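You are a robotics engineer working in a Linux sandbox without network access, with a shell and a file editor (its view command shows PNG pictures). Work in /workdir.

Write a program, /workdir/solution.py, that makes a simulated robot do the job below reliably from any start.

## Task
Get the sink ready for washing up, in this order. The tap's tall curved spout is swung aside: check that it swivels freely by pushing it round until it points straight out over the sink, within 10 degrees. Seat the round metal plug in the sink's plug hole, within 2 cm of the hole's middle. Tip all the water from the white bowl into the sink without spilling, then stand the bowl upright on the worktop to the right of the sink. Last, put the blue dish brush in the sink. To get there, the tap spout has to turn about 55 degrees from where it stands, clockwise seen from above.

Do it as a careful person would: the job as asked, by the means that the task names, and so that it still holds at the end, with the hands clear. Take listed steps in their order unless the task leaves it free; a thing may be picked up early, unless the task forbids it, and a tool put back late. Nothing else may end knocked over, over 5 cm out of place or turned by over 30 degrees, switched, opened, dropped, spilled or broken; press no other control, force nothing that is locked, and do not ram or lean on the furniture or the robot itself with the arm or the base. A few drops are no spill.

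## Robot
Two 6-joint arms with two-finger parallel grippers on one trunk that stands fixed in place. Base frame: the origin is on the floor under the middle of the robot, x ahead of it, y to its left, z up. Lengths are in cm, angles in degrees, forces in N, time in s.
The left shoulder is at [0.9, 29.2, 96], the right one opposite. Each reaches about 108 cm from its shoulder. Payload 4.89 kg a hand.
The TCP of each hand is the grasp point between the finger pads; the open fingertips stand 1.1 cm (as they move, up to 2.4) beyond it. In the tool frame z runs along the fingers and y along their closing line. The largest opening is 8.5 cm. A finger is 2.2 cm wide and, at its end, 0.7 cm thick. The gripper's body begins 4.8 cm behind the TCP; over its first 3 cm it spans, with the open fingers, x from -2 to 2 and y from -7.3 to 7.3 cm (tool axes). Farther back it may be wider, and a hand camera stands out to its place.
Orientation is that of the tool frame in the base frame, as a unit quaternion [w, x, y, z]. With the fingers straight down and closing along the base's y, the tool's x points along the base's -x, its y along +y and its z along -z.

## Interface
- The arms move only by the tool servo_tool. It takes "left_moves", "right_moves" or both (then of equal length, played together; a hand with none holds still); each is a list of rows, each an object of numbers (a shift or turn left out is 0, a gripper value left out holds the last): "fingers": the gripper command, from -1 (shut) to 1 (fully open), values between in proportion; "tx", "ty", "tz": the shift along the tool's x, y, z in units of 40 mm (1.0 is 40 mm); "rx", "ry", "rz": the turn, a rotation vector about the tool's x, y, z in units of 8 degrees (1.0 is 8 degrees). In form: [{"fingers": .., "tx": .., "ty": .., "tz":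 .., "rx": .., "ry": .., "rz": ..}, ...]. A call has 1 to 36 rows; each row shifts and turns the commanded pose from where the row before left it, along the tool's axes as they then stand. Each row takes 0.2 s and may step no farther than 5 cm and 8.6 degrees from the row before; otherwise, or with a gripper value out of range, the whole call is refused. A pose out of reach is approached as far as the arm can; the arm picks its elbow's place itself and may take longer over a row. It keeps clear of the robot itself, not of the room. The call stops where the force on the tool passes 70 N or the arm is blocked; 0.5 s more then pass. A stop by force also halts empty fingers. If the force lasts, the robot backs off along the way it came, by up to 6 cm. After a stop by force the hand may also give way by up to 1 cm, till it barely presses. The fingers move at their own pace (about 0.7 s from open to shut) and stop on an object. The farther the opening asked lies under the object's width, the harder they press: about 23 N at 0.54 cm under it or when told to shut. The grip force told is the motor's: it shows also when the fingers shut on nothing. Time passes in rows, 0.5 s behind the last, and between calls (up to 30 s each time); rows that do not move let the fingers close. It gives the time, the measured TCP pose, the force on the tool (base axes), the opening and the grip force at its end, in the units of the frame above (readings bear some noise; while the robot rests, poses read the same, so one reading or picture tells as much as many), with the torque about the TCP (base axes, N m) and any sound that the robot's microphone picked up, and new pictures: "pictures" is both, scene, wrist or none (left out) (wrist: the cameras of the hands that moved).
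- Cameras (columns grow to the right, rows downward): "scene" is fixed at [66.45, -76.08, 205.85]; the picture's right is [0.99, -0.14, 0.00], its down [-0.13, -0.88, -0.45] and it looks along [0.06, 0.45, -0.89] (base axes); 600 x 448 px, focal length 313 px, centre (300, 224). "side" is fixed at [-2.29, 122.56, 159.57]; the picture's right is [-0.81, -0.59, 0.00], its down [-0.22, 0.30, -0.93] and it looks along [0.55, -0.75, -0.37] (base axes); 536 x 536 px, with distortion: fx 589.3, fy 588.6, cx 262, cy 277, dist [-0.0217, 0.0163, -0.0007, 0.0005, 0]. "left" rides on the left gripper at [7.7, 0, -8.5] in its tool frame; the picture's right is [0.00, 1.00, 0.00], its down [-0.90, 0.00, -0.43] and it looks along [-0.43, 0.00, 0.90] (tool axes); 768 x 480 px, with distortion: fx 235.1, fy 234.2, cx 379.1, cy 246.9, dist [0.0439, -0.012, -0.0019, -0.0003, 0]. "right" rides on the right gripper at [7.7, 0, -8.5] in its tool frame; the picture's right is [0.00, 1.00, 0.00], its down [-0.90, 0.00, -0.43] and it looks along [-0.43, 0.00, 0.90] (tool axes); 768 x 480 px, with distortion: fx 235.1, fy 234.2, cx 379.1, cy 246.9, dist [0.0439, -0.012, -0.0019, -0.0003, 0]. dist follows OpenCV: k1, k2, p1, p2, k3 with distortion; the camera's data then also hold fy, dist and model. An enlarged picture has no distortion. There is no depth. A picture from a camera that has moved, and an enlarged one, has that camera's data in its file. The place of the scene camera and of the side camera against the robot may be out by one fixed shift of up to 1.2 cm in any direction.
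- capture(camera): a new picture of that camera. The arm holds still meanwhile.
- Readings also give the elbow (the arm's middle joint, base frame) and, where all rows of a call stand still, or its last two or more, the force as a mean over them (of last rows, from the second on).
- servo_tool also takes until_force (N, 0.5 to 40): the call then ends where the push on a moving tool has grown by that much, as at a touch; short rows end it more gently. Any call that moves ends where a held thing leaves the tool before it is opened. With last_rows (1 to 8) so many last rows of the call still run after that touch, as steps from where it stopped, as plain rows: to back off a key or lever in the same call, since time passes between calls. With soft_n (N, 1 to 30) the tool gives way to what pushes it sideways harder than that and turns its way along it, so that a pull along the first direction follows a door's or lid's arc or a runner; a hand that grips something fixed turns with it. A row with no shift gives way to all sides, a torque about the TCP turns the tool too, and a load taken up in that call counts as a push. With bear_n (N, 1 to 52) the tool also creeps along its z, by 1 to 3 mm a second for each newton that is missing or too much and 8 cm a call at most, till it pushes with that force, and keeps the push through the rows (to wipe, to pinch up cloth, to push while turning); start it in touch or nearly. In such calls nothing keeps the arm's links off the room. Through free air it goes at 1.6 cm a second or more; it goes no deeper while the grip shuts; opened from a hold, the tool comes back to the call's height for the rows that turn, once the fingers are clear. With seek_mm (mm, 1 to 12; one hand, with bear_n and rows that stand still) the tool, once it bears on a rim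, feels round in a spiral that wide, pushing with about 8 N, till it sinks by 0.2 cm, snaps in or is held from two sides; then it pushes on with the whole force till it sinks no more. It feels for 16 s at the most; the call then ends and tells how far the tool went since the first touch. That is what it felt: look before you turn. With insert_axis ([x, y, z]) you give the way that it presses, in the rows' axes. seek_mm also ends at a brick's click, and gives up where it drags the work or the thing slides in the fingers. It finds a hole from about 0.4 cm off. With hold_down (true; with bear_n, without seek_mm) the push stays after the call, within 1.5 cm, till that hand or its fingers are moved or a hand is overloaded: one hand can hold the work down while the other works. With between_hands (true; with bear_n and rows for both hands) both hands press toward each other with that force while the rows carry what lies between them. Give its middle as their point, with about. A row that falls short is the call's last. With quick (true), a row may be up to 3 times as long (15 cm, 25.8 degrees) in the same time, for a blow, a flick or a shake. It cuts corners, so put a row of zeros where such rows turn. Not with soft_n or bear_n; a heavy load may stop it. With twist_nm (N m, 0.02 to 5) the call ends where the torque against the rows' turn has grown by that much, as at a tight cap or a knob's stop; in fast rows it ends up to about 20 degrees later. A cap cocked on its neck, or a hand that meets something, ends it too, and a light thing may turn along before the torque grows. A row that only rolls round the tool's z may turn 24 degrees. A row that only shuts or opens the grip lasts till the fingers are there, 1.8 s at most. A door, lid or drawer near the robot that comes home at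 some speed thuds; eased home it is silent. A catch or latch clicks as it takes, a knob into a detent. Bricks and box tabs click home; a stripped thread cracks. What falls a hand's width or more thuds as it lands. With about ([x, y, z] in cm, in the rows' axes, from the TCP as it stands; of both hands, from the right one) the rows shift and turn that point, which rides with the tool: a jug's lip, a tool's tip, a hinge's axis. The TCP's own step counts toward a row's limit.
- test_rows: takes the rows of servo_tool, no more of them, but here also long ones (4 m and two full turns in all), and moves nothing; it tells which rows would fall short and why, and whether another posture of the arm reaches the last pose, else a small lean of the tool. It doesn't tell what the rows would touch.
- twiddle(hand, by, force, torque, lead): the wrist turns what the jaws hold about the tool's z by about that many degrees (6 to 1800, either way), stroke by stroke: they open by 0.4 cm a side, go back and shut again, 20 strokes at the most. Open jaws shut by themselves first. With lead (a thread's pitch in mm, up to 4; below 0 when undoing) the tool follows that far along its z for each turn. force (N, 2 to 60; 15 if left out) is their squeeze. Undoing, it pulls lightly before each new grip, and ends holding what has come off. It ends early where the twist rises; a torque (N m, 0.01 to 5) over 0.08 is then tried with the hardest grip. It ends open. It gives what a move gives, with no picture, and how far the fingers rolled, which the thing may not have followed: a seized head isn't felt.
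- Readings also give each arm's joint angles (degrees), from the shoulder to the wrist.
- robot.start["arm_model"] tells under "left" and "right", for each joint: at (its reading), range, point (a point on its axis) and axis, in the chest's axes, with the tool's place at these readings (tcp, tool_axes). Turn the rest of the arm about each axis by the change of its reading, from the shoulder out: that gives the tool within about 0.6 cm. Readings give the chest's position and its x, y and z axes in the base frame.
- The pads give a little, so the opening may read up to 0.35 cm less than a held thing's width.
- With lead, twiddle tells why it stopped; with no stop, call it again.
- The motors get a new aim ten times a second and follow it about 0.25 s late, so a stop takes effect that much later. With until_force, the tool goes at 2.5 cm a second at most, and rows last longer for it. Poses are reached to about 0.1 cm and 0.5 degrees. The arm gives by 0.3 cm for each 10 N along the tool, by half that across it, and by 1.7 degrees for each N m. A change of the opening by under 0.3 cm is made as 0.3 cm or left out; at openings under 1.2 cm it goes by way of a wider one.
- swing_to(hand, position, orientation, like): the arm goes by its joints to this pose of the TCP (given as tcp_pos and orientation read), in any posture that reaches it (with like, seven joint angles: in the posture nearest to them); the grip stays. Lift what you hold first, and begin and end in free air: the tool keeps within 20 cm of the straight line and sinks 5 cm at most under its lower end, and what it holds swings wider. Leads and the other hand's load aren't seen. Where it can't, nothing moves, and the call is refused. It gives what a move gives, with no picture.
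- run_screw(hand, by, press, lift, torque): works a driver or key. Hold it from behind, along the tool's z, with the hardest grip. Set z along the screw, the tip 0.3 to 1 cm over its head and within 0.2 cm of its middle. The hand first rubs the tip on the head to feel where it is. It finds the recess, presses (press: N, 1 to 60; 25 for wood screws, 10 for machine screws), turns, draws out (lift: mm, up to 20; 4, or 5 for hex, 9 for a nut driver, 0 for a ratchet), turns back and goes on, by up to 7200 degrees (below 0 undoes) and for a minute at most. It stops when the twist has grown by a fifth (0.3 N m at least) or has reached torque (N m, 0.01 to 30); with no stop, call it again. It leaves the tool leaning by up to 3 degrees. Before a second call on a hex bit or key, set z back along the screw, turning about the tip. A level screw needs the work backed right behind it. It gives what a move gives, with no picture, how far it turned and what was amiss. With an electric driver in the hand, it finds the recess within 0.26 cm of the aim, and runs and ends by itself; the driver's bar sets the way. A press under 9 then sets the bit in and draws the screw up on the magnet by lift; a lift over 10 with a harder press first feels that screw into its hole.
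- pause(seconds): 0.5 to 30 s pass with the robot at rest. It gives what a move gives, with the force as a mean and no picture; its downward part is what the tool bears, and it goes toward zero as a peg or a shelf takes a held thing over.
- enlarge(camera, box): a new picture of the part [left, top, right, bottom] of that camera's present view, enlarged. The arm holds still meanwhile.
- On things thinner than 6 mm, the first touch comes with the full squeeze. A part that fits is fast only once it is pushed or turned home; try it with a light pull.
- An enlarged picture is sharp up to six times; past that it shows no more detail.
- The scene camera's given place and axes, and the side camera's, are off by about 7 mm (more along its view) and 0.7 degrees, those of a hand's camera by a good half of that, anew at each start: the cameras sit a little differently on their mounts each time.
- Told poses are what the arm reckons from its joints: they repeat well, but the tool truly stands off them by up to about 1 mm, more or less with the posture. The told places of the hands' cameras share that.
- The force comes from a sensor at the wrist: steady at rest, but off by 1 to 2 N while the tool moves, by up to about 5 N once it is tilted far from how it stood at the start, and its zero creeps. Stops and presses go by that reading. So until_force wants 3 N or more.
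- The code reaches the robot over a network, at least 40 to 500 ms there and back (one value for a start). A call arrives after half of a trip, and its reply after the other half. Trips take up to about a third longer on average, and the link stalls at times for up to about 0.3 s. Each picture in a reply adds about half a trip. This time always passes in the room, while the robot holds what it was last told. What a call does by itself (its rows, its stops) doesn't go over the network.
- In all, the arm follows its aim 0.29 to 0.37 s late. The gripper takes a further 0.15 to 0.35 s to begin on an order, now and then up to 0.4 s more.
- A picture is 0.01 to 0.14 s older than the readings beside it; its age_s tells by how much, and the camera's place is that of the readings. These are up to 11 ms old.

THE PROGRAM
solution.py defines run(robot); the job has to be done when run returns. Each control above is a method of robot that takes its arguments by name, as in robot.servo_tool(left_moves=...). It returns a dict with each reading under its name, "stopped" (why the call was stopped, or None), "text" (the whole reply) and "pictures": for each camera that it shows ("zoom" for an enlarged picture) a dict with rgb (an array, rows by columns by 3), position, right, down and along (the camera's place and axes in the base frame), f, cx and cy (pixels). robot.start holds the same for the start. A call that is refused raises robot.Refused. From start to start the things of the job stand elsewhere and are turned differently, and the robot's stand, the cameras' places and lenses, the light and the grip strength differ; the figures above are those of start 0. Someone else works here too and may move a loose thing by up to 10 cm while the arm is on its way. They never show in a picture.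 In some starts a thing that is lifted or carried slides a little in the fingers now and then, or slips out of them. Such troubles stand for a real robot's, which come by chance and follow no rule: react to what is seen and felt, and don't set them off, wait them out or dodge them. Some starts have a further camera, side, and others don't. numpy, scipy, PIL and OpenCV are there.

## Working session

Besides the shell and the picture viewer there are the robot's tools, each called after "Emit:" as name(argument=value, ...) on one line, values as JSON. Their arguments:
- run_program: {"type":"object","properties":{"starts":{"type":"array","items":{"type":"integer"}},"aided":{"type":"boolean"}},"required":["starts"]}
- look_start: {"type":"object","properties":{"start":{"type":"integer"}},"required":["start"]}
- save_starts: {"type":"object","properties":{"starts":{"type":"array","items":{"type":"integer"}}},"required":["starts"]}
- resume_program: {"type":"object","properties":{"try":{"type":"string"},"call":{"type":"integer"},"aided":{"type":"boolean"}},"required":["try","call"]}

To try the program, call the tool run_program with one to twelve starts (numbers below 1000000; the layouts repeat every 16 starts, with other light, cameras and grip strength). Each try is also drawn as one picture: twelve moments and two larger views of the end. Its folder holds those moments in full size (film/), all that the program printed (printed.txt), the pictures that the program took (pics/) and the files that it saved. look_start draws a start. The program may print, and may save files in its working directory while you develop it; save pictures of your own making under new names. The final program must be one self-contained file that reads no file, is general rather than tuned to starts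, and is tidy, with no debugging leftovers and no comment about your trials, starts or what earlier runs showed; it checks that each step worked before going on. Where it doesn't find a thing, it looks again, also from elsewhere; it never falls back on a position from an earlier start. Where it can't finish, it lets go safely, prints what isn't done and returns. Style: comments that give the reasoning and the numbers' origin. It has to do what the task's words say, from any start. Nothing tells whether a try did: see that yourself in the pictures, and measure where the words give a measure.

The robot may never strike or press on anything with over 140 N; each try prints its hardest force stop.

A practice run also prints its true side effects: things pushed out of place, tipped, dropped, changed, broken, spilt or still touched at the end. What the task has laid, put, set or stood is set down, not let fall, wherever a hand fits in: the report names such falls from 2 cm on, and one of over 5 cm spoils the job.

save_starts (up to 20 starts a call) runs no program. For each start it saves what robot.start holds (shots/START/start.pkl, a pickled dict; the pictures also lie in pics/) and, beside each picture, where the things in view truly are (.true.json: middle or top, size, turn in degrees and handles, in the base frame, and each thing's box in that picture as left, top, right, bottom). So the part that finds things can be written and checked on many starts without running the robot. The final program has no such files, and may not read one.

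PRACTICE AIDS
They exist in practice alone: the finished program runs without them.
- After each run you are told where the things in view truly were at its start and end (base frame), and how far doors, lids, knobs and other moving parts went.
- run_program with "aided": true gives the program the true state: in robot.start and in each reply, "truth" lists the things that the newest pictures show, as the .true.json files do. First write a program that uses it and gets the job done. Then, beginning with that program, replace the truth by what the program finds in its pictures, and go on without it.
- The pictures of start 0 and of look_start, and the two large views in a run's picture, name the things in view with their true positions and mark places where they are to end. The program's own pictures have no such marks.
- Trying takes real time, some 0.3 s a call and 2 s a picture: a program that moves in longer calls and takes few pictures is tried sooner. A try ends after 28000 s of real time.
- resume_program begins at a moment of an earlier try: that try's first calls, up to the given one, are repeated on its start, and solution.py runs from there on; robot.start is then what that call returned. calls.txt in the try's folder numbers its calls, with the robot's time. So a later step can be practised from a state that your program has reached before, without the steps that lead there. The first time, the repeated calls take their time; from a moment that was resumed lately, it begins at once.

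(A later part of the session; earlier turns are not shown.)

View /workdir/runs/030_start1001/film.png

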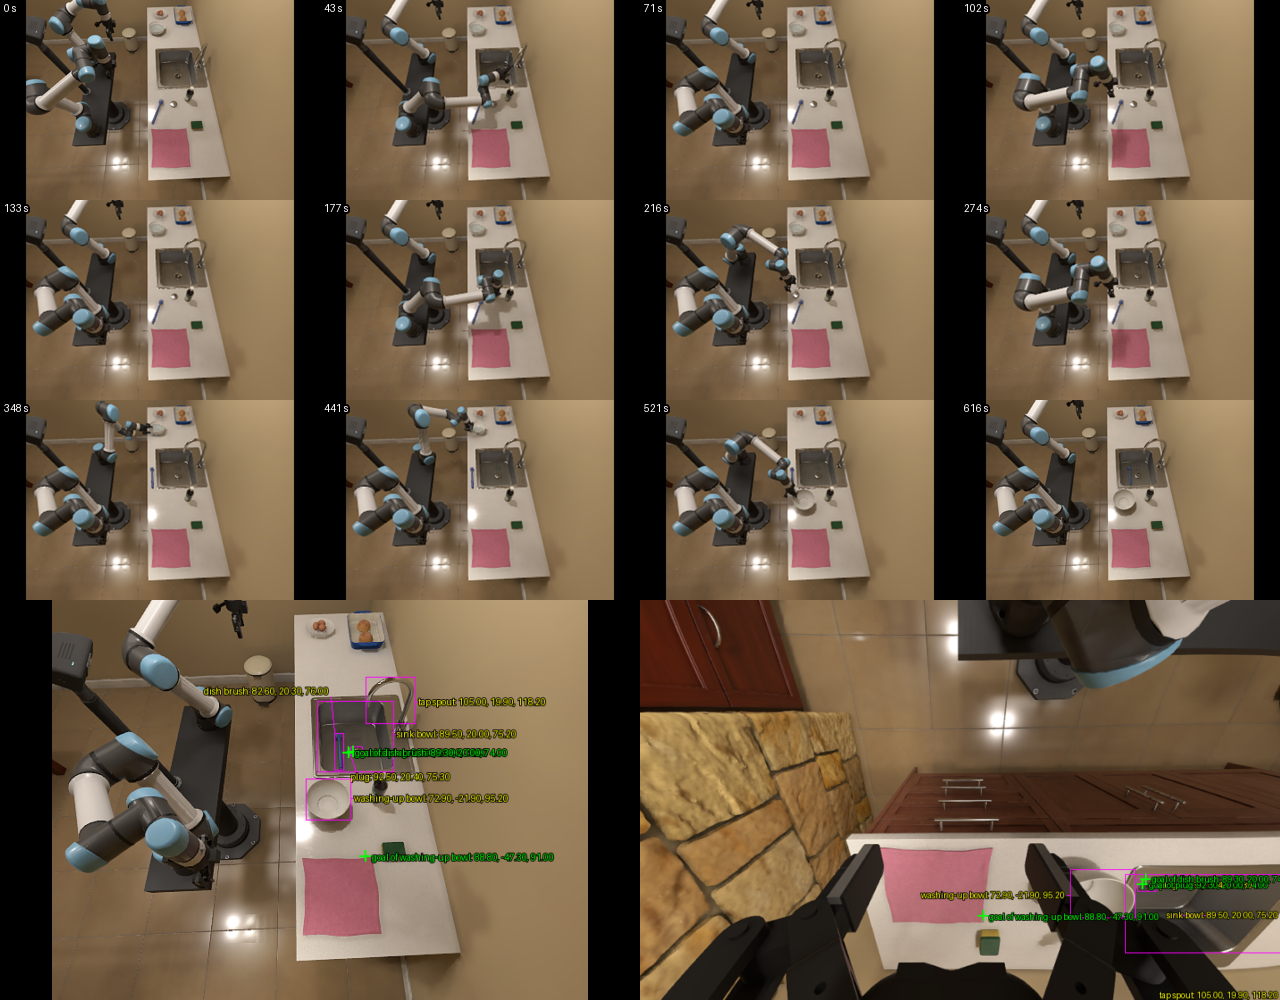

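```bash
cd /workdir && cat solution.py | sed -n 1,520p
```

```text
"""Gets the sink ready for washing up: spout, plug, bowl of water, dish brush.

Lengths are in cm, angles in degrees, forces in N. Places are in the base frame, unless they
are called (u, v, w): those are measured from the point of the worktop's plane that lies over
the plug hole, u toward the wall, v to the left and w up.

The sizes of the things below were measured in enlarged, rectified pictures of them. Where the
things stand is found anew in the pictures, right before each is touched.
"""
import itertools
from collections import namedtuple

import cv2
import numpy as np
from scipy import ndimage
from scipy.spatial import KDTree
from scipy.spatial.transform import Rotation

X, Y, Z = np.eye(3)

# The worktop and the sink, as (u, v, w).
USUAL_TOP = 91.0             # standard worktop height: only the seed of the fit to the sink
FRONT_U, WALL_U = -34.5, 27.1
FLANGE_U, FLANGE_V = 25.5, 27.0      # half sizes of the sink's steel flange
BASIN_U, BASIN_V = (-20.3, 14.3), 21.8
BASIN_CORNER, BASIN_DEPTH = 6.0, 17.0
SEAL_R = 2.5                 # the middle of the black seal in the plug hole, 1 cm wide

# The tap: a riser, a half circle and a short piece that hangs down, all of one tube.
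TAP_U = 20.5
SPOUT_REACH, SPOUT_BEND_W, SPOUT_TIP_W, SPOUT_TUBE = 19.0, 25.2, 20.7, 1.1

# The loose things.
PLUG_R, PLUG_EDGE_H = 3.4, 0.35
KNOB_R, KNOB_H = 0.95, 2.15          # the knob's head: its radius and the height of its middle
BOWL_R, BOWL_H, BOWL_FOOT_R = 9.9, 8.5, 4.55
BRUSH_HEAD_X, BRUSH_HEAD_R, BRUSH_HEAD_H = 10.0, 2.1, 3.1    # from the middle of its 25 cm
BOTTLE_R, BOTTLE_H = 2.9, 20.5

FULL_GAP = 8.5
CALL_ROWS = 36


class Trouble(Exception):
    """A step can't be done."""


# --------------------------------------------------------------------------------------------
# Geometry
# --------------------------------------------------------------------------------------------

Pose = namedtuple("Pose", "p R")


def unit(v):
    return v / np.maximum(np.linalg.norm(v, axis=-1, keepdims=True), 1e-9)


def turn(axis, degrees):
    return Rotation.from_rotvec(unit(np.asarray(axis, float)) * np.radians(degrees)).as_matrix()


def heading(degrees):
    """The level unit vector (or vectors) at this angle from the base's x."""
    a = np.radians(degrees)
    return np.stack([np.cos(a), np.sin(a), np.zeros_like(a)], -1)


def bearing(v):
    return float(np.degrees(np.arctan2(v[1], v[0])))


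def wrap(degrees):
    return (degrees + 180.0) % 360.0 - 180.0


def level_distance(a, b):
    return float(np.hypot(a[0] - b[0], a[1] - b[1]))


def compose(a, b):
    return Pose(a.p + a.R @ b.p, a.R @ b.R)


def invert(a):
    return Pose(-a.R.T @ a.p, a.R.T)


def shifted(pose, by):
    return Pose(pose.p + by, pose.R)


def backed(pose, by):
    """The tool drawn back along its fingers."""
    return shifted(pose, -by * pose.R[:, 2])


def upright(place, yaw):
    return Pose(np.asarray(place, float), turn(Z, yaw))


def tool_axes(yaw, lean=0.0, toward=0.0):
    """Fingers down with the camera looking along `yaw`, then their tips swung by `lean` toward
    the heading `toward`."""
    return turn(np.cross(heading(toward), Z), lean) @ turn(Z, yaw) @ np.diag([-1.0, 1.0, -1.0])


def tip_reach(gap):
    """How far the fingertips stand beyond the TCP: 2.4 shut, 1.1 open, on the links' arc."""
    return 2.4 - 1.3 * (gap / FULL_GAP) ** 2.5


def leg(a, b, anchor=np.zeros(3), step=3.0, swing=7.0, long_way=False, eased=False):
    """Poses from a to b (both included) on which the tool's point `anchor` goes straight.

    Eased, the speed rises and falls as a half sine, once for each call that the leg takes;
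    `step` and `swing` are then its peak."""
    spin = Rotation.from_matrix(b.R @ a.R.T).as_rotvec()
    angle = np.linalg.norm(spin)
    if long_way:
        spin, angle = spin * (1 - 2 * np.pi / angle), 2 * np.pi - angle
    start, end = a.p + a.R @ anchor, b.p + b.R @ anchor
    way = np.linalg.norm(end - start) + angle * np.linalg.norm(anchor)
    count = max(way / step, np.degrees(angle) / swing, 0.1) * (np.pi / 2 if eased else 1.0)
    calls = int(np.ceil(count / (CALL_ROWS - 2))) if eased else 1
    s = np.linspace(0, calls, calls * int(np.ceil(count / calls)) + 1)
    if eased:
        s = (s // 1 + (1 - np.cos(np.pi * (s % 1))) / 2) / calls
    R = Rotation.from_rotvec(s[:, None] * spin).as_matrix() @ a.R
    return Pose(start + s[:, None] * (end - start) - R @ anchor, R)


def joined(legs):
    return Pose(*(np.concatenate([parts[0][:1]] + [part[1:] for part in parts])
                  for parts in zip(*legs)))


def through(poses, **how):
    """The straight legs through these poses, as one path."""
    return joined([leg(a, b, **how) for a, b in zip(poses, poses[1:])])


# --------------------------------------------------------------------------------------------
# The arm and the room as solids. The controller keeps clear of the robot only, so every path
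# is tried on these first.
# --------------------------------------------------------------------------------------------

def balls_between(a, b, count):
    return [a + (b - a) * s for s in np.linspace(0, 1, count)]


def hand_balls(gap):
    """Rows of x, y, z, radius in the tool frame; the first four are the fingers."""
    half, tip = gap / 2, tip_reach(gap)
    fingers = [(0, s * (half + out), tip - back, 1.1)
               for s in (-1, 1) for out, back in ((0.1, 1.0), (0.5, 3.0))]
    links = [(0, s * min(half + 2.3, 5.3), tip - 5.5, 2.0) for s in (-1, 1)]
    knuckles = [(0, s * 4.8, -8.0, 2.4) for s in (-1, 1)]
    body = [(0, 0, z, 4.2) for z in (-9.0, -12.5, -16.0, -19.5, -23.0, -26.2)]
    camera = [(8.3, 0, -9.8, 3.3), (5.0, 0, -11.5, 2.2), (-5.0, 0, -10.5, 2.8)]
    return np.array(fingers + links + knuckles + body + camera, float)


class Arm:
    """One arm in the posture it starts in (elbow up), solved in closed form."""

    def __init__(self, start, hand):
        model = start["arm_model"][hand]
        axes = np.array(start["chest axes"]).T
        point = np.array(model["point"]) @ axes.T + start["chest position"]
        tcp = axes @ model["tcp"] + start["chest position"]
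        self.side = 1 if hand == "right" else -1
        self.base = point[0]
        across = unit(point[1] - point[0])
        offset = (point - self.base) @ across
        in_plane = point - offset[:, None] * across
        self.upper_offset, self.fore_offset, self.wrist_offset = offset[[1, 3, 5]]
        self.upper = np.linalg.norm(in_plane[3] - in_plane[1])
        self.fore = np.linalg.norm(in_plane[4] - in_plane[3])
        along = axes @ np.array(model["tool_axes"][2])
        self.tool = (tcp - point[5]) @ along
        self.wrist = np.linalg.norm(tcp - self.tool * along - point[5])

    def outward(self, place):
        """The heading of the arm's plane when its wrist is over this place."""
        d = place - self.base
        return bearing(d) - self.side * np.degrees(
            np.arcsin(min(1.0, self.wrist_offset / np.hypot(d[0], d[1]))))

    def links(self, path):
        """Balls that cover the links at each pose, their radii, and what the joints have left
        before a limit, in cm or the like."""
        z_tool, x_tool = path.R[:, :, 2], path.R[:, :, 0]
        hub = path.p - self.tool * z_tool
        d = hub - self.base
        radius = np.hypot(d[:, 0], d[:, 1])
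        plane = np.arctan2(d[:, 1], d[:, 0]) - self.side * np.arcsin(
            np.minimum(1.0, self.wrist_offset / radius))
        out = heading(np.degrees(plane))
        across = self.side * np.cross(Z, out)
        normal = self.side * np.cross(z_tool, across)
        link = unit(normal)
        wrist2 = hub - self.wrist * link
        wrist1 = wrist2 - (self.wrist_offset - self.fore_offset) * across
        ahead, above = np.sum((wrist1 - self.base) * out, 1), wrist1[:, 2] - self.base[2]
        span = np.hypot(ahead, above)
        rise = np.arctan2(above, ahead) + np.arccos(np.clip(
            (self.upper ** 2 + span ** 2 - self.fore ** 2) / (2 * self.upper * span), -1, 1))
        bend = self.base + self.upper * (np.cos(rise)[:, None] * out + np.sin(rise)[:, None] * Z)
        elbow = bend + self.fore_offset * across
        roll = np.degrees(np.unwrap(np.arctan2(
            np.sum(np.cross(x_tool, link) * z_tool, 1), -np.sum(link * x_tool, 1))))
        # Radii: the links' and housings' own, as the fixed cameras show them, rounded up. The
        # cap of each wrist housing stands 7 cm beyond the axis that crosses it.
        parts = [(balls_between(self.base + self.upper_offset * across,
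                                bend + self.upper_offset * across, 6)[2:], 5.5),
                 (balls_between(elbow + 2 * across, elbow + 14 * across, 3), 6.2),
                 (balls_between(elbow, wrist1, 10), 4.4),
                 (balls_between(wrist1 - 3 * across, wrist2, 5), 4.4),
                 (balls_between(wrist2 - 3 * link, hub, 5) + [hub - 3 * z_tool], 4.4)]
        centres = np.stack([c for balls, _ in parts for c in balls], 1)
        radii = np.array([r for balls, r in parts for _ in balls])
        left = np.min([
            2.0 * (self.upper + self.fore - span),       # a straight elbow
            span - 22.0, radius - 22.0,                  # folded, or over its own base
            35.0 * (np.linalg.norm(normal, axis=1) - 0.2),   # the wrist's singularity
            (175.0 - np.abs(roll)) / 5.0], 0)            # the last joint's range
        return centres, radii, left


Solid = namedtuple("Solid", "a b radius height")     # stands on the line a-b, grown by radius


def solid_distance(solid, points):
    a, ab = solid.a[:2], solid.b[:2] - solid.a[:2]
    d = points[..., :2] - a
    s = np.clip(d @ ab / max(ab @ ab, 1e-9), 0, 1)
    aside = np.linalg.norm(d - s[..., None] * ab, axis=-1) - solid.radius
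    over = points[..., 2] - solid.a[2] - solid.height
    return np.where((aside > 0) & (over > 0), np.hypot(aside, over), np.maximum(aside, over))


class Kitchen:
    """The sink's frame, the spout's angle and the loose things as they were last seen."""

    def __init__(self, frame):
        self.frame = frame
        self.yaw = bearing(frame.R[:, 0])
        self.top = frame.p[2]
        # The angles at which the spout may stand (0 is straight out): any, till it is measured.
        self.spout = list(range(-60, 61, 15))
        self.solids = {}

    def at(self, u, v, w=0.0):
        return self.frame.p + self.frame.R @ np.array([u, v, w], float)

    def local(self, points):
        return (points - self.frame.p) @ self.frame.R

    def hole(self):
        return self.at(0, 0, -BASIN_DEPTH)

    def spout_way(self, angle):
        return heading(self.yaw + 180.0 + angle)

    def spout_end(self, angle, w):
        return self.at(TAP_U, 0, w) + SPOUT_REACH * self.spout_way(angle)

    def inside_basin(self, points):
        """How far the points lie inside the basin's walls, seen from above."""
        q = self.local(points)
        du = np.abs(q[..., 0] - np.mean(BASIN_U)) - (np.ptp(BASIN_U) / 2 - BASIN_CORNER)
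        dv = np.abs(q[..., 1]) - (BASIN_V - BASIN_CORNER)
        return BASIN_CORNER - (np.hypot(np.maximum(du, 0), np.maximum(dv, 0))
                               + np.minimum(np.maximum(du, dv), 0))

    def places(self, near=None, within=np.inf):
        """Grids of the places where a thing may stand: on the worktop, and in the basin."""
        uv = grid([(FRONT_U + WALL_U) / 2, 0, 0], [(WALL_U - FRONT_U) / 2, 100, 0],
                  [PLACE_STEP, PLACE_STEP, 0])
        places = self.frame.p + uv @ self.frame.R.T
        if near is not None:
            places = places[np.linalg.norm((places - near)[:, :2], axis=1) < within]
        inside = self.inside_basin(places)
        return places[inside < 0], places[inside > 4.2] - BASIN_DEPTH * Z

    def floor_in_sight(self, eye, places):
        """Those places on the basin's floor that its rim doesn't hide."""
        crossing = places + (eye - places) * (self.top - places[:, 2:]) / (eye[2] - places[:, 2:])
        return places[(self.inside_basin(crossing) > 0) | (eye[2] < self.top)]

    def worktop_distance(self, points):
        q = self.local(points)
        before, w = FRONT_U - q[..., 0], q[..., 2]
        slab = np.where((before > 0) & (w > 0), np.hypot(before, w), np.maximum(before, w))
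        inside = self.inside_basin(points)
        basin = np.minimum(np.hypot(inside, np.maximum(w, 0)), w + BASIN_DEPTH)
        return np.where(inside > 0, basin, slab)

    def far_left_distance(self, points):
        """The worktop beyond the bowl isn't surveyed, and is taken to be full of low dishes."""
        q = self.local(points)
        return np.max([FRONT_U - q[..., 0], 66.0 - q[..., 1], q[..., 2] - 8.0], 0)

    def spout_distance(self, points, angle):
        d = points - self.at(TAP_U, 0)
        way = self.spout_way(angle)
        r, aside, w = d @ way, d @ np.cross(Z, way), d[..., 2]
        bend = SPOUT_REACH / 2
        arc = np.abs(np.hypot(r - bend, w - SPOUT_BEND_W) - bend)
        straight = np.minimum(np.abs(r), np.hypot(r - SPOUT_REACH, np.maximum(SPOUT_TIP_W - w, 0)))
        return np.hypot(np.where(w > SPOUT_BEND_W, arc, straight), aside) - SPOUT_TUBE

    def distance(self, points, ignore=()):
        """From the points to the wall, the tap and the loose things."""
        # The tap's body and its lever, which stands 7 cm to the right and 17 cm high.
        body = Solid(self.at(TAP_U, 0), self.at(TAP_U, -7.0), 3.0, 17.5)
        d = [WALL_U - self.local(points)[..., 0], solid_distance(body, points)]
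        d += [solid_distance(solid, points) for name, solids in self.solids.items()
              for solid in solids if name not in ignore]
        if "spout" not in ignore:
            d += [self.spout_distance(points, angle) for angle in self.spout]
        return np.min(d, 0)

    def slack(self, arm, path, gap, load=None, ignore=(), landing=False):
        """The least room that the arm, the hand and its load have anywhere on the path.

        `load` holds balls in the tool frame. With `landing`, the fingers and the load are meant
        to come down to the surface under them, so the last 5 cm of that don't count."""
        centres, radii, left = arm.links(path)
        hand = hand_balls(gap)
        low = np.arange(len(hand)) < 6
        if load is not None:
            hand, low = np.vstack([hand, load]), np.r_[low, np.ones(len(load), bool)]
        riding = path.p[:, None] + np.einsum("nij,mj->nmi", path.R, hand[:, :3])
        lift = np.maximum(path.p[:, 2].min() + 5.0 - path.p[:, 2], 0) * landing
        lifted = riding + np.outer(lift, low)[..., None] * Z
        forearm = slice(7, 18)
        own = (np.linalg.norm(riding[:, :, None] - centres[:, None, forearm], axis=-1)
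               - hand[:, 3, None] - radii[forearm])
        links = np.min([self.worktop_distance(centres), self.far_left_distance(centres),
                        self.distance(centres, [n for n in ignore if n != "spout"])], 0) - radii
        # The wrist's sensor doesn't feel what the links touch, so they get a centimetre more.
        return min(left.min(), own.min() + 2.0, links.min() - 1.0,
                   (self.worktop_distance(lifted) - hand[:, 3]).min(),
                   (self.distance(riding, ignore) - hand[:, 3]).min())


def plug_balls():
    return np.array([(*(2.9 * heading(a))[:2], 0.5, 0.5) for a in range(0, 360, 45)])


def bowl_balls():
    """Points on the bowl's rim, belly and foot, from the middle of its foot."""
    rings = ((BOWL_R, BOWL_H, 24), (8.6, 4.2, 16), (BOWL_FOOT_R, 0.0, 8))
    return np.array([(*(r * heading(360.0 * i / n))[:2], h, 0.1)
                     for r, h, n in rings for i in range(n)])


def brush_height(x):
    """Of the middle of the handle, as the brush stands on its bristles and its tail."""
    return np.interp(x, [-11.5, -6.5, 0.0, 5.0, 7.0], [0.8, 1.3, 2.4, 3.2, 3.3])


def brush_half_width(x):
    return np.interp(x, [-4.0, 0.5, 4.0, 8.0], [1.15, 0.85, 0.8, 1.0])


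def brush_balls():
    """The brush from its middle on the ground, with its head toward +x."""
    handle = [(x, 0, brush_height(x), 1.0) for x in np.linspace(-11.5, 7, 9)]
    return np.array(handle + [(BRUSH_HEAD_X, 0, 2.5, 2.6)])


def carried(balls, hold):
    """A thing's balls in the tool frame; `hold` is the tool's pose in the thing's frame."""
    return np.c_[(balls[:, :3] - hold.p) @ hold.R, balls[:, 3]]


# --------------------------------------------------------------------------------------------
# Seeing. Each thing's outline is projected into a hand camera's picture, and the place is
# sought at which the contrast across that outline is highest.
# --------------------------------------------------------------------------------------------

PLACE_STEP = 0.4     # of the grid of places that is searched: the width of the bowl's rim


class View:
    """One picture of a hand camera. Colours are kept as logarithms, so that a difference is a
    contrast whatever the exposure, and a colour cast only adds a constant."""

    def __init__(self, picture, camera):
        self.camera = camera
        self.focal = np.array([picture["f"], picture.get("fy", picture["f"])])
        self.middle = np.array([picture["cx"], picture["cy"]])
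        self.dist = picture.get("dist", np.zeros(5))
        logs = np.log(picture["rgb"].astype(np.float32) + 6.0)
        self.light = cv2.GaussianBlur(logs.mean(2), (0, 0), 0.7)
        red, green, blue = np.moveaxis(cv2.GaussianBlur(logs, (0, 0), 1.2), 2, 0)
        self.blue, self.green = blue - red, green - (red + blue) / 2

    def hide(self, balls):
        """Blanks what these balls (rows of x, y, z, radius) cover."""
        rows, columns = np.indices(self.light.shape)
        rays = unit(np.dstack([(np.dstack([columns, rows]) - self.middle) / self.focal,
                               np.ones(rows.shape)]))
        for ball in balls:
            centre = (ball[:3] - self.camera.p) @ self.camera.R
            covered = rays @ centre > np.sqrt(max(centre @ centre - ball[3] ** 2, 0.0))
            for image in (self.light, self.blue, self.green):
                image[covered] = np.nan

    def pixels(self, points):
        q = (points - self.camera.p) @ self.camera.R
        # Beyond 68 degrees off the axis the lens model folds back; that is off the picture.
        ahead = q[..., 2] > 0.4 * np.hypot(q[..., 0], q[..., 1])
        depth = np.where(ahead, q[..., 2], 1.0)
        x, y = q[..., 0] / depth, q[..., 1] / depth
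        k1, k2, p1, p2, k3 = self.dist
        r2 = x * x + y * y
        grow = 1 + r2 * (k1 + r2 * (k2 + r2 * k3))
        bent = np.stack([x * grow + 2 * p1 * x * y + p2 * (r2 + 2 * x * x),
                         y * grow + 2 * p2 * x * y + p1 * (r2 + 2 * y * y)], -1)
        return np.where(ahead[..., None], bent * self.focal + self.middle, -9.0)

    def sample(self, image, points):
        """The image's values at these points; NaN where they aren't in sight."""
        where = np.moveaxis(self.pixels(points)[..., ::-1], -1, 0)
        return ndimage.map_coordinates(image, where, order=1, cval=np.nan)

    def tone(self, image, points):
        """The median over those of the points that are in sight."""
        values = self.sample(image, points)
        return np.nanmedian(values) if np.isfinite(values).any() else np.nan

    def step(self, points, across, image=None):
        """How much the image (by default the light) rises over these points in this way."""
        image = self.light if image is None else image
        return self.sample(image, points + across) - self.sample(image, points - across)


def vote(evidence, clear):
    """The share of an outline (the last axis) that has its evidence, from -1 to 1.

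    Evidence over `clear` counts no more, so that one strong edge doesn't outweigh the rest. Up
    to a third of the outline may be out of sight without loss."""
    seen = np.maximum(np.isfinite(evidence).sum(-1), evidence.shape[-1] * 2 / 3)
    return np.nansum(np.tanh(evidence / clear), -1) / seen


def grid(start, spans, steps):
    counts = [round(span / step) if step else 0 for span, step in zip(spans, steps)]
    lines = [s + np.arange(-n, n + 1) * step for s, n, step in zip(start, counts, steps)]
    return np.stack(np.meshgrid(*lines, indexing="ij"), -1).reshape(-1, len(lines))


def search(score, candidates, steps, rounds=4, seeds=3):
    """The best fit and its score. The best few of the candidates that aren't neighbours are each
    refined on ever finer grids, since on a coarse one a false fit may be ahead.

    `score` takes rows of parameters and how fine the grid is (1 at first)."""
    steps, fits = np.array(steps, float), []
    coarse = np.concatenate([score(part, 1.0) for part in
                             np.array_split(candidates, len(candidates) // 2000 + 1)])
    for _ in range(seeds):
        best = candidates[np.argmax(coarse)]
        coarse[np.all(np.abs(candidates - best) < 1.5 * steps + 0.01, axis=1)] = -np.inf
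        for fine in 0.5 ** np.arange(1, rounds + 1):
            rows = grid(best, 2 * fine * steps, fine * steps)
            scores = score(rows, fine)
            best = rows[np.argmax(scores)]
        fits.append((best, float(scores.max())))
    return max(fits, key=lambda fit: fit[1])


def camera_shift(view, tool):
    """How far the camera truly sits from its told place, in the tool frame, or None.

    The open fingers are 12 cm from it, where 0.4 cm of mounting error make 8 pixels and the
    0.4 degrees of tilt only 1.6. The pads are 2.2 cm wide with corners of 0.5 cm radius, and
    their faces stand 8.58 cm apart."""
    half, tip = 8.58 / 2, tip_reach(FULL_GAP)
    edges = ([((-1.1, half, z), (-0.6, -0.8, 0)) for z in np.linspace(-2.4, 0.3, 8)]
             + [((x, half, tip), (0, -0.85, 0.5)) for x in np.linspace(-0.5, 0.5, 5)]
             + [((1.01, y, tip - 0.21), (0.82, 0, 0.58)) for y in np.linspace(4.4, 4.85, 6)])
    points, across = np.swapaxes(np.concatenate([edges, np.array(edges) * [1, -1, 1]]), 0, 1)

    def score(shifts, fine):
        places = tool.p + (points - shifts[:, None]) @ tool.R.T
        return vote(view.step(places, max(0.3 * fine, 0.07) * across @ tool.R.T), 0.6)

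    shift, quality = search(score, grid([0] * 3, [1.5] * 3, [0.25] * 3), [0.25] * 3)
    return shift if quality > 0.35 else None


def sink_outline():
    """Points on the edges of the white worktop (round the flange, at the front and at the
    wall), and at each the way onto the worktop."""
    along, far = np.linspace(-0.85, 0.85, 16), np.linspace(30, 60, 6)
    edges = [((s * FLANGE_U, a * FLANGE_V, 0), s * X) for s in (-1, 1) for a in along[::2]]
    edges += [((a * FLANGE_U, s * FLANGE_V, 0), s * Y) for s in (-1, 1) for a in along]
    edges += [((FRONT_U, a * 60, 0), X) for a in along]
    edges += [((WALL_U, s * v, 0), -X) for s in (-1, 1) for v in far]
    return np.swapaxes(np.array(edges, float), 0, 1)


def placed(points, rows):
    """The points of a thing's own frame at each row of x, y, z, yaw."""
    ahead = heading(rows[:, 3])[:, None]
    return (rows[:, None, :3] + points[:, :1] * ahead + points[:, 1:2] * np.cross(Z, ahead)
            + points[:, 2:3] * Z)


def find_sink(view):
    """The sink's frame, or None. All that borders on the worktop is darker than it."""
    points, onto = sink_outline()

    def score(rows, fine):
        width = max(1.5 * fine, 0.3) * onto
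        return vote(view.sample(view.light, placed(points + width, rows))
```

```bash
cd /workdir && sed -n 520,1020p solution.py
```

```text
        return vote(view.sample(view.light, placed(points + width, rows))
                    - view.sample(view.light, placed(points - width, rows)), 0.3)

    # Anywhere before the robot within its reach, and roughly facing it.
    steps = [1.5, 2.0, 2.0, 3.0]
    candidates = grid([85, 10, USUAL_TOP, 0], [24, 40, 6, 12], steps)
    best, quality = search(score, candidates, steps, seeds=16)
    return upright(best[:3], best[3]) if quality > 0.64 else None


def ring(count=40):
    return heading(np.arange(count) * 360.0 / count)


def find_hole(view, kitchen):
    """The plug hole's middle, by the black seal in it; None if that doesn't show."""
    rays, floor = ring(), kitchen.hole()

    def score(rows, fine):
        light = [view.sample(view.light, rows[:, None] + (SEAL_R + off) * rays)
                 for off in (-1.1, 0.0, 1.2)]
        return vote(np.minimum(light[0], light[2]) - light[1], 1.0)

    steps = [0.3, 0.3, 0.0]
    best, quality = search(score, grid(floor, [3, 3, 0], steps), steps, 3)
    return best if quality > 0.3 else None


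def is_black(view, points, around):
    """The seal is 1.5 or more darker than the steel `around` it, chrome seldom 0.9."""
    return view.sample(view.light, points) < view.tone(view.light, around) - 0.9


def seal_share(view, hole):
    """How much of the seal's ring shows: a sixth with the plug 1 cm off, near half at 2 cm."""
    return float(is_black(view, hole + SEAL_R * ring(), hole + 6.0 * ring()).mean())


def find_spout(views, kitchen):
    """The spout's angle, or None. Chrome mirrors everything, so the evidence is an edge of either
    sign on both sides of the tube, with a plain background next to it."""
    bend, radius = np.radians(np.linspace(50, 180, 20)), SPOUT_REACH / 2
    out = np.r_[radius * (1 - np.cos(bend)), np.full(4, SPOUT_REACH)]
    up = np.r_[SPOUT_BEND_W + radius * np.sin(bend),
               np.linspace(SPOUT_BEND_W - 1, SPOUT_TIP_W + 0.5, 4)]
    angles, foot = np.arange(-100.0, 100.1, 0.5), kitchen.at(TAP_U, 0)
    tube = foot + out[:, None] * kitchen.spout_way(angles)[:, None] + up[:, None] * Z
    riser = foot + np.arange(0, SPOUT_BEND_W + 3)[:, None] * Z
    total = np.zeros(len(angles))
    for view in views:
        sight = unit(tube - view.camera.p)
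        across = unit(np.cross(np.gradient(tube, axis=1), sight))
        sides, beside = ([np.abs(view.step(tube + s * r * across, 0.3 * across)) for s in (-1, 1)]
                         for r in (SPOUT_TUBE, SPOUT_TUBE + 0.9))
        evidence = (np.tanh(np.minimum(*sides) / 0.1) + np.tanh(sum(sides) / 0.4)
                    - np.tanh(sum(beside) / 0.4))
        # The riser's edges would pass for the spout's.
        apart = np.linalg.norm(sight[:, :, None] - unit(riser - view.camera.p), axis=-1).min(-1)
        evidence[apart * np.linalg.norm(riser[-1] - view.camera.p) < 2.0] = np.nan
        total += vote(evidence, 1.5) / len(views)
    return float(angles[np.argmax(total)]) if total.max() > 0.35 else None


def best_place(score, places, least, sized=False):
    """The best of these places, which lie on one level, as a frame; None below `least`.

    With `sized`, the thing's height is fitted too, by its size in the picture."""
    if not len(places):
        return None
    best, quality = search(lambda rows, fine: score(rows[:, None], fine), places,
                           [PLACE_STEP, PLACE_STEP, PLACE_STEP if sized else 0.0], 3)
    return upright(best, 0.0) if quality > least else None


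def plug_edge(view, middles, fine, image=None):
    """How much the image rises outward over the edge of the plug's disc."""
    rays = ring()
    edge = middles + PLUG_R * rays + PLUG_EDGE_H * Z
    return view.step(edge, max(0.35 * fine, 0.15) * rays, image)


def find_plug(view, places):
    """The plug on the worktop: a round edge, with the tone of steel and a knob inside it.

    In the hand's shadow the worktop is as dark as steel, but it stays the bluer of the two. On
    the sink's flange that is no help, and the knob tells the plug from the round corners."""
    images, rays = (view.light, view.blue, view.green), ring(16)
    worktop = [view.tone(image, places) for image in images]

    def score(middles, fine):
        edge = vote(np.abs(plug_edge(view, middles, fine)), 0.15)
        bluer = vote(plug_edge(view, middles, fine, view.blue), 0.06)
        knob = vote(np.abs(view.step(middles + 0.75 * rays + 2.0 * Z, 0.3 * rays)), 0.15)
        light, blue, green = (view.sample(image, middles + 2.2 * ring(12) + 0.6 * Z) - tone
                              for image, tone in zip(images, worktop))
        # Steel is 0.3 to 0.9 darker than the lit worktop, 0.25 less blue and hardly greener.
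        steel = (np.abs(light + 0.6) < 0.45) & (np.abs(blue + 0.3) < 0.25) & (np.abs(green) < 0.13)
        return (2 * edge + bluer + knob) / 4 * np.minimum(1.0, 2 * steel.mean(-1))

    return best_place(score, places, 0.58)


def find_sunk_plug(view, places):
    """The plug on the sink's floor: a round edge of either sign, with no black seal inside it.

    From over 42 cm away the seal blurs, and the empty hole looks like the plug."""
    places = places[np.linalg.norm(places - view.camera.p, axis=1) < 42.0]
    inside = np.concatenate([r * ring(16) for r in (1.5, 2.1, 2.7)]) + 0.3 * Z

    def score(middles, fine):
        black = is_black(view, middles + inside, places[::7]).mean(-1)
        return vote(np.abs(plug_edge(view, middles, fine)), 0.15) - 2 * black

    return best_place(score, places, 0.66)


def find_bowl(view, places):
    """White on white, only the bowl's rim shows: a line 0.4 cm wide, lighter than both its sides
    or, where the light falls on the wall inside it, than one of them."""
    rays = ring(48)

    def score(middles, fine):
        rim = middles + (BOWL_R - 0.15) * rays + BOWL_H * Z
        across = unit(np.cross(np.cross(Z, rays), rim - view.camera.p))
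        light = [view.sample(view.light, rim + off * across)
                 for off in (-0.4 - 0.3 * fine, -0.25 * fine, 0.0, 0.25 * fine, 0.4 + 0.3 * fine)]
        rises = np.max(light[1:4], 0) - [light[0], light[4]]
        return (2 * vote(rises.min(0) + 0.01, 0.05) + vote(rises.max(0) - 0.02, 0.1)) / 3

    return best_place(score, places, 0.45, sized=True)


def water_tint(view, bowl):
    """How teal the bowl's bottom is against its rim: 0.09 to 0.14 under water, up to 0.03 dry.

    The shade in the bowl is warmer than the light, by 0.3 of what it is darker."""
    teal = view.blue + 2 * view.green - 0.3 * view.light
    return float(view.tone(teal, bowl.p + 2.0 * ring() + Z)
                 - view.tone(teal, bowl.p + (BOWL_R - 0.1) * ring() + BOWL_H * Z))


def brush_outline():
    """Points on the edge of the brush's blue, and the outward way at each, in its frame."""
    x = np.linspace(-11.5, 7.0, 12)
    spine = np.c_[x, 0 * x, brush_height(x)]
    head = np.array([BRUSH_HEAD_X, 0, BRUSH_HEAD_H])
    rays = heading(np.linspace(-135, 135, 16))
    points = [spine + s * brush_half_width(x)[:, None] * Y for s in (-1, 1)]
    outward = [np.tile(s * Y, (len(x), 1)) for s in (-1, 1)]
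    return (np.concatenate(points + [head + BRUSH_HEAD_R * rays, [[-12.4, 0, 0.8]] * 3]),
            np.concatenate(outward + [rays, [-X] * 3]))


def find_brush(view, places):
    """The brush's frame, with x toward its head, or None."""
    points, outward = brush_outline()
    blue = view.sample(view.blue, places + 2.2 * Z) - view.tone(view.blue, places)
    places = places[blue > 0.3][::3]
    if not len(places):
        return None

    def score(rows, fine):
        width = max(1.0 * fine, 0.4) * outward
        return vote(view.sample(view.blue, placed(points - width, rows))
                    - view.sample(view.blue, placed(points + width, rows)), 0.4)

    yaws = np.arange(0, 360, 5.0)
    candidates = np.c_[np.repeat(places, len(yaws), 0), np.tile(yaws, len(places))]
    best, quality = search(score, candidates, [0.8, 0.8, 0.0, 5.0])
    return upright(best[:3], best[3]) if quality > 0.68 else None


def find_bottle(view, places):
    """The washing-up liquid: dark at the foot and over its label, and green above that."""
    def score(middles, fine):
        toward = unit((view.camera.p - middles) * [1, 1, 0])
        aside = np.cross(Z, toward)
        front = middles + BOTTLE_R * toward
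        dark = [view.sample(view.light, front + toward)
                - view.sample(view.light, front + h * Z + s * aside)
                for h in (0.6, 1.8, 12.0, 13.0) for s in (-1, 1)]
        green = [view.sample(view.green, middles + h * Z + s * aside)
                 - view.sample(view.green, front + toward)
                 for h in (16.0, 17.5) for s in (-1, 1)]
        return vote(np.hstack([np.hstack(dark) - 0.7, 3 * (np.hstack(green) - 0.12)]), 0.5)

    return best_place(score, places, 0.45)


def find_clutter(view, places):
    """Those places that aren't seen to be bare worktop, apart from what blue covers.

    Shadows and steel only make the white warmer; cloth, sponge and bottle shift its green."""
    green, blue = (view.sample(image, places) - view.tone(image, places)
                   for image in (view.green, view.blue))
    return places[np.isnan(green) | ((np.abs(green) > 0.13) & (blue < 0.25))]


# --------------------------------------------------------------------------------------------
# Moving
# --------------------------------------------------------------------------------------------

# Slack, as Kitchen.slack gives it. The sink and the things are located to about 0.5 cm.
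TIGHT = 0.7      # under this a path isn't taken
FAIR = 1.5       # over this no detour is worth its while
ROOMY = 3.5      # beyond this more is of no use


class Upset(Exception):
    """A move met something, or lost what it carried; the step is to be taken up anew."""


class Hand:
    """One arm with its gripper and its camera."""

    def __init__(self, robot, name):
        self.robot, self.name = robot, name
        self.arm = Arm(robot.start, name)
        self.readings = robot.start
        self.aim = self.pose()       # rows go on from the commanded pose, not the measured one
        self.shifts = []             # of the camera from its told place, as measured so far
        self.load = None             # balls round what it carries, in the tool frame

    def pose(self):
        w, x, y, z = self.readings[self.name + "_orientation"]
        return Pose(np.array(self.readings[self.name + "_tcp_pos"], float),
                    Rotation.from_quat([x, y, z, w]).as_matrix())

    def gap(self):
        return self.readings[self.name + "_finger_gap"]

    def holds(self):
        """The motor presses, and the fingers aren't shut on nothing."""
        return self.readings[self.name + "_gripper_force"] > 4.0 and self.gap() > 0.4

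    def send(self, rows, **how):
        """Plays the rows; tells whether they were cut short."""
        self.readings = self.robot.servo_tool(**{self.name + "_moves": rows}, **how)
        pose = self.pose()
        off = np.linalg.norm(pose.p - self.aim.p)
        askew = np.degrees(Rotation.from_matrix(pose.R @ self.aim.R.T).magnitude())
        short = bool(self.readings["stopped"]) or off > 1.5 or askew > 5.0
        if short or off > 0.3 or askew > 1.0:
            self.aim = pose
        return short

    def follow(self, path, touch=None):
        """Goes through the path's poses; tells whether it was stopped on the way."""
        poses = list(map(Pose, *path))
        while poses:
            steps = [compose(invert(a), b) for a, b in zip([self.aim] + poses, poses[:CALL_ROWS])]
            rows = np.array([[*step.p / 4.0, *Rotation.from_matrix(step.R).as_rotvec(True) / 8.0]
                             for step in steps])
            if len(poses) > CALL_ROWS:
                # The arm halts between calls: let that be where it is slow anyway.
                speed = np.linalg.norm(rows, axis=1)
                rows = rows[:np.flatnonzero(speed < speed[4:].min() + 0.1)[-1] + 1]
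            self.aim, poses = poses[len(rows) - 1], poses[len(rows):]
            rows = [dict(zip(("tx", "ty", "tz", "rx", "ry", "rz"), row)) for row in rows.tolist()]
            if self.send(rows, **({"until_force": touch} if touch else {})):
                return True
        return False

    def move(self, path):
        """Through free air."""
        if self.follow(path):
            raise Upset(f"the {self.name} hand was stopped: {self.readings['stopped']}")

    def go(self, pose, step=3.0):
        self.move(leg(self.aim, pose, step=step, eased=True))

    def feel(self, pose, force, step):
        """Straight toward the pose, to the first touch; tells whether there was one.

        The stop takes 0.25 s and the arm gives 0.3 cm for 10 N, so rows of 0.2 cm (1 cm/s) add
        about 8 N to the force asked."""
        return self.follow(leg(self.aim, pose, step=step), force)

    def grip(self, gap):
        self.send([{"fingers": min(1.0, 2 * gap / FULL_GAP - 1)}])

    def wait(self, seconds):
        self.readings = self.robot.pause(seconds=seconds)

    def look(self):
        picture = self.robot.capture(camera=self.name)["pictures"][self.name]
        told = Pose(np.array(picture["position"], float),
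                    np.array([picture[key] for key in ("right", "down", "along")], float).T)
        view, tool = View(picture, told), self.pose()
        if self.gap() > FULL_GAP - 0.1 and len(self.shifts) < 7:
            shift = camera_shift(view, tool)
            self.shifts += [] if shift is None else [shift]
        if self.shifts:
            view.camera = shifted(told, tool.R @ np.median(self.shifts, 0))
        balls = hand_balls(self.gap())[:9]
        view.hide(np.c_[tool.p + balls[:, :3] @ tool.R.T, balls[:, 3] + 0.3])
        return view


def over_rim(kitchen, pose):
    """The pose drawn back along the fingers till it is clear of the basin, if it is in it."""
    depth = kitchen.top + 8.0 - pose.p[2]
    return backed(pose, depth / -pose.R[2, 2]) if depth > 9.0 else pose


def route(kitchen, hand, goal, step=4.0, swing=8.0, anchor=np.zeros(3)):
    """The shortest of a few ways to the goal that has room: straight, or lifted on the way and,
    if need be, drawn toward the robot."""
    start, end = over_rim(kitchen, hand.aim), over_rim(kitchen, goal)
    how = dict(step=step, swing=swing, anchor=anchor, eased=True)

    def slack(path):
        return kitchen.slack(hand.arm, path, hand.gap(), hand.load)

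    def lifted(pose, w, u):
        q = kitchen.local(pose.p)
        return Pose(kitchen.at(min(q[0], u), q[1], max(q[2], w)), pose.R)

    # No way has more room than its ends. A load stays low, so that it can't fall far.
    wanted = min(ROOMY if hand.load is None else FAIR,
                 slack(leg(start, start)) - 0.3, slack(leg(end, end)) - 0.3)
    best, most = None, -np.inf
    for u, w in itertools.product((np.inf, -18.0, -30.0), (0.0, 12.0, 20.0, 28.0, 36.0)):
        a, b = lifted(start, w, u), lifted(end, w, u)
        spin = Rotation.from_matrix(b.R @ a.R.T).magnitude()
        for long_way in (False, True)[:1 + (spin > 0.5)]:
            path = joined([leg(start, a, **how), leg(a, b, long_way=long_way, **how),
                           leg(b, end, **how)])
            room = slack(path)
            if room > most:
                best, most = path, room
            if most >= wanted:
                break
        if most >= wanted:
            break
    if most < min(TIGHT, wanted - 0.5):
        raise Trouble(f"the {hand.name} hand has no free way")
    return joined([leg(hand.aim, start, **how), best, leg(end, goal, **how)])


# --------------------------------------------------------------------------------------------
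# The three things that are carried. A hold is the tool's pose in the thing's frame.
# --------------------------------------------------------------------------------------------

HOOK_LEAN = 64       # of the fingers from the vertical, when they hook the full bowl


def plug_hold(lean):
    """The pads round the knob, whose middle lies 0.85 cm from their tips: that leaves the tips
    0.5 cm over the disc. The tool leans in the plane of the pads, which keeps the plug level."""
    R = tool_axes(0, lean, 0)
    return Pose(KNOB_H * Z - (tip_reach(2 * KNOB_R) - 0.85) * R[:, 2], R)


def brush_hold(yaw, lean):
    """Across the thick part of the handle, with the tips 0.7 cm over the ground."""
    R = tool_axes(yaw, lean, yaw)
    tips = np.array([-3.5, 0, 0.7 + 0.6 * abs(np.sin(np.radians(lean)))])
    return Pose(tips - tip_reach(2.3) * R[:, 2], R)


def bowl_hold(lean, depth=0.0, aside=0.0):
    """Astride the wall at the bowl's -x, with the camera to its right. The rim lies `depth`
    behind the TCP, and `aside` from it toward the finger that is in the bowl."""
    z, inward = turn(Y, -lean) @ -Z, turn(Y, -lean) @ X
    tcp = np.array([0.2 - BOWL_R, 0, BOWL_H]) + depth * z - aside * inward
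    return Pose(tcp, np.array([-Y, np.cross(Y, z), z]).T)


def bowl_hold_at(gap):
    """The hold that the fingers' gap tells: the farther the bowl has sagged, the more its wall
    lies aslant between the pads. The table was measured on the bowl in these jaws."""
    lean = np.interp(gap, [1.1, 1.65, 1.9, 2.7, 4.0, 4.4, 5.0], [19, 34, 41, 50, 64, 69, 75])
    return bowl_hold(lean, np.interp(gap, [1.1, 4.0], [1.9, 2.6]), gap / 2)


def plug_solids(frame):
    return [Solid(frame.p, frame.p, PLUG_R, 0.8), Solid(frame.p, frame.p, KNOB_R, 2.7)]


def bowl_solids(frame):
    return [Solid(frame.p, frame.p, BOWL_R, BOWL_H)]


def brush_solids(frame):
    tail, middle, head = (frame.p + x * frame.R[:, 0] for x in (-11.5, -2.0, BRUSH_HEAD_X))
    return [Solid(tail, middle, 1.2, 2.8), Solid(middle, head, 1.0, 3.9),
            Solid(head, head, 2.7, 3.9)]


# round: it looks the same from all sides; hover: how far back along the fingers the last look is
# taken; open_gap: with which the fingers come and go; shut_gap: to which they are told to close;
# held: the range of gaps that a good hold gives.
Thing = namedtuple(
    "Thing", "name find find_sunk solids balls holds round hover open_gap shut_gap held")

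PLUG = Thing("plug", find_plug, find_sunk_plug, plug_solids, plug_balls(),
             [plug_hold(lean) for lean in (0, 10, -10, 18, -18, 26, 34, 40)],
             True, 8.0, 4.4, 0.0, (1.3, 2.5))
BRUSH = Thing("brush", find_brush, find_brush, brush_solids, brush_balls(),
              [brush_hold(yaw, lean) for lean in (0, 12, -12, 24, -24) for yaw in (0, 180)],
              False, 10.0, 5.0, 0.0, (1.1, 3.0))
# The empty bowl is pinched by its wall, which leans by 19 degrees at the rim.
BOWL = Thing("bowl", find_bowl, find_bowl, bowl_solids, bowl_balls(), [bowl_hold(19, 2.1)],
             True, 10.0, 5.0, 0.0, (0.7, 2.5))
# The full one makes 1 N m about its rim, which is more than a pinch bears. So it is hooked: its
# rim catches behind the inner pad (2.3 cm behind the TCP) and its belly lies on the outer
# fingertip. The jaws close to only 0.4 cm under that span, as a strong grip would tip it back.
FULL_BOWL = BOWL._replace(holds=[bowl_hold(HOOK_LEAN, 3.15, 2.15)], open_gap=6.5, shut_gap=3.6,
                          held=(3.6, 4.6))

LIFT = 4.0       # how far a thing is lifted straight up, and from how high it is felt down
TRIES = 12       # for each step

Way = namedtuple("Way", "thing hand hold start goal room")


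def lean_of(pose):
    return float(np.degrees(np.arccos(-pose.R[2, 2])))


def entry(pose):
    """The pose in which the fingers come and go. They enter the flat hook at a lean of 30 degrees
    and only then swing down, since from lower down the bowl's rim closes to a line."""
    return Pose(pose.p, pose.R @ turn(X, 30.0 - lean_of(pose))) if lean_of(pose) > 45 else pose


def turned(place):
    """A round thing at this place, turned every way."""
    return [upright(place, yaw) for yaw in range(0, 360, 15)]


# --------------------------------------------------------------------------------------------
# Finding, picking and placing
# --------------------------------------------------------------------------------------------

class Worker:
    """Both hands at the sink. One works at a time, while the other waits at its side."""

    def __init__(self, robot):
        self.left, self.right = Hand(robot, "left"), Hand(robot, "right")
        self.kitchen = None
        self.seen = {}           # each thing's frame, as long as it is known
        self.clutter = None      # the places right of the sink that aren't bare
        self.busy = None         # the hand that is out over the worktop
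        self.under_way = None    # the way of the thing that it carries
        # From where a lost thing is sought, as hand, u, v, w: together they see all the worktop
        # in reach, and the last one the basin's floor.
        self.stations = [
            (self.left, -22, 0, 30), (self.right, -27, -50, 39), (self.left, -27, 45, 37),
            (self.right, -18, -30, 32), (self.right, -18, -66, 32), (self.left, -22, -20, 30),
            (self.left, -18, 62, 32), (self.left, -9, 0, 4)]

    # ---- moving about ----

    def parked(self, hand):
        """At the height and reach that the hands start with, out at the arm's own side."""
        return Pose(np.array([35.0, -56.0 * hand.arm.side, 126.0]), tool_axes(0))

    def park(self):
        if self.busy is not None:
            self.busy.move(route(self.kitchen, self.busy, self.parked(self.busy)))
            self.busy = None

    def travel(self, hand, goal, **how):
        if self.busy is not hand:
            self.park()
            self.busy = hand
        hand.move(route(self.kitchen, hand, goal, **how))

    def slack(self, hand, poses, gap, **how):
        return self.kitchen.slack(hand.arm, through(poses, step=5.0), gap, **how)

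    def look_from(self, hand, u, v, w, yaw=0.0, lean=10.0):
        self.travel(hand, Pose(self.kitchen.at(u, v, w), tool_axes(yaw, lean, yaw)))
        return hand.look()

    # ---- finding ----

    def survey(self):
        """Finds the sink, and what else shows in the same picture."""
        for hand in (self.left, self.right):
            hand.grip(FULL_GAP)
        self.right.go(self.parked(self.right), step=4.0)
        # 37 cm over a worktop, the wide lens takes in all of it that the arms reach.
        for x, y in ((62.0, 20.0), (55.0, 0.0), (55.0, 40.0)):
            self.left.go(Pose(np.array([x, y, USUAL_TOP + 37]), tool_axes(0, 8, 0)), step=4.0)
            view = self.left.look()
            frame = find_sink(view)
            if frame is not None:
                break
        else:
            raise Trouble("the sink isn't in sight")
        self.kitchen, self.busy = Kitchen(frame), self.left
        for thing in (BOWL, PLUG, BRUSH):
            self.spot(thing, view)
        self.spot_bottle(view)

    def survey_right(self):
        """Looks over the worktop to the right of the sink."""
        view = self.look_from(self.right, -27, -50, 39, lean=12)
```

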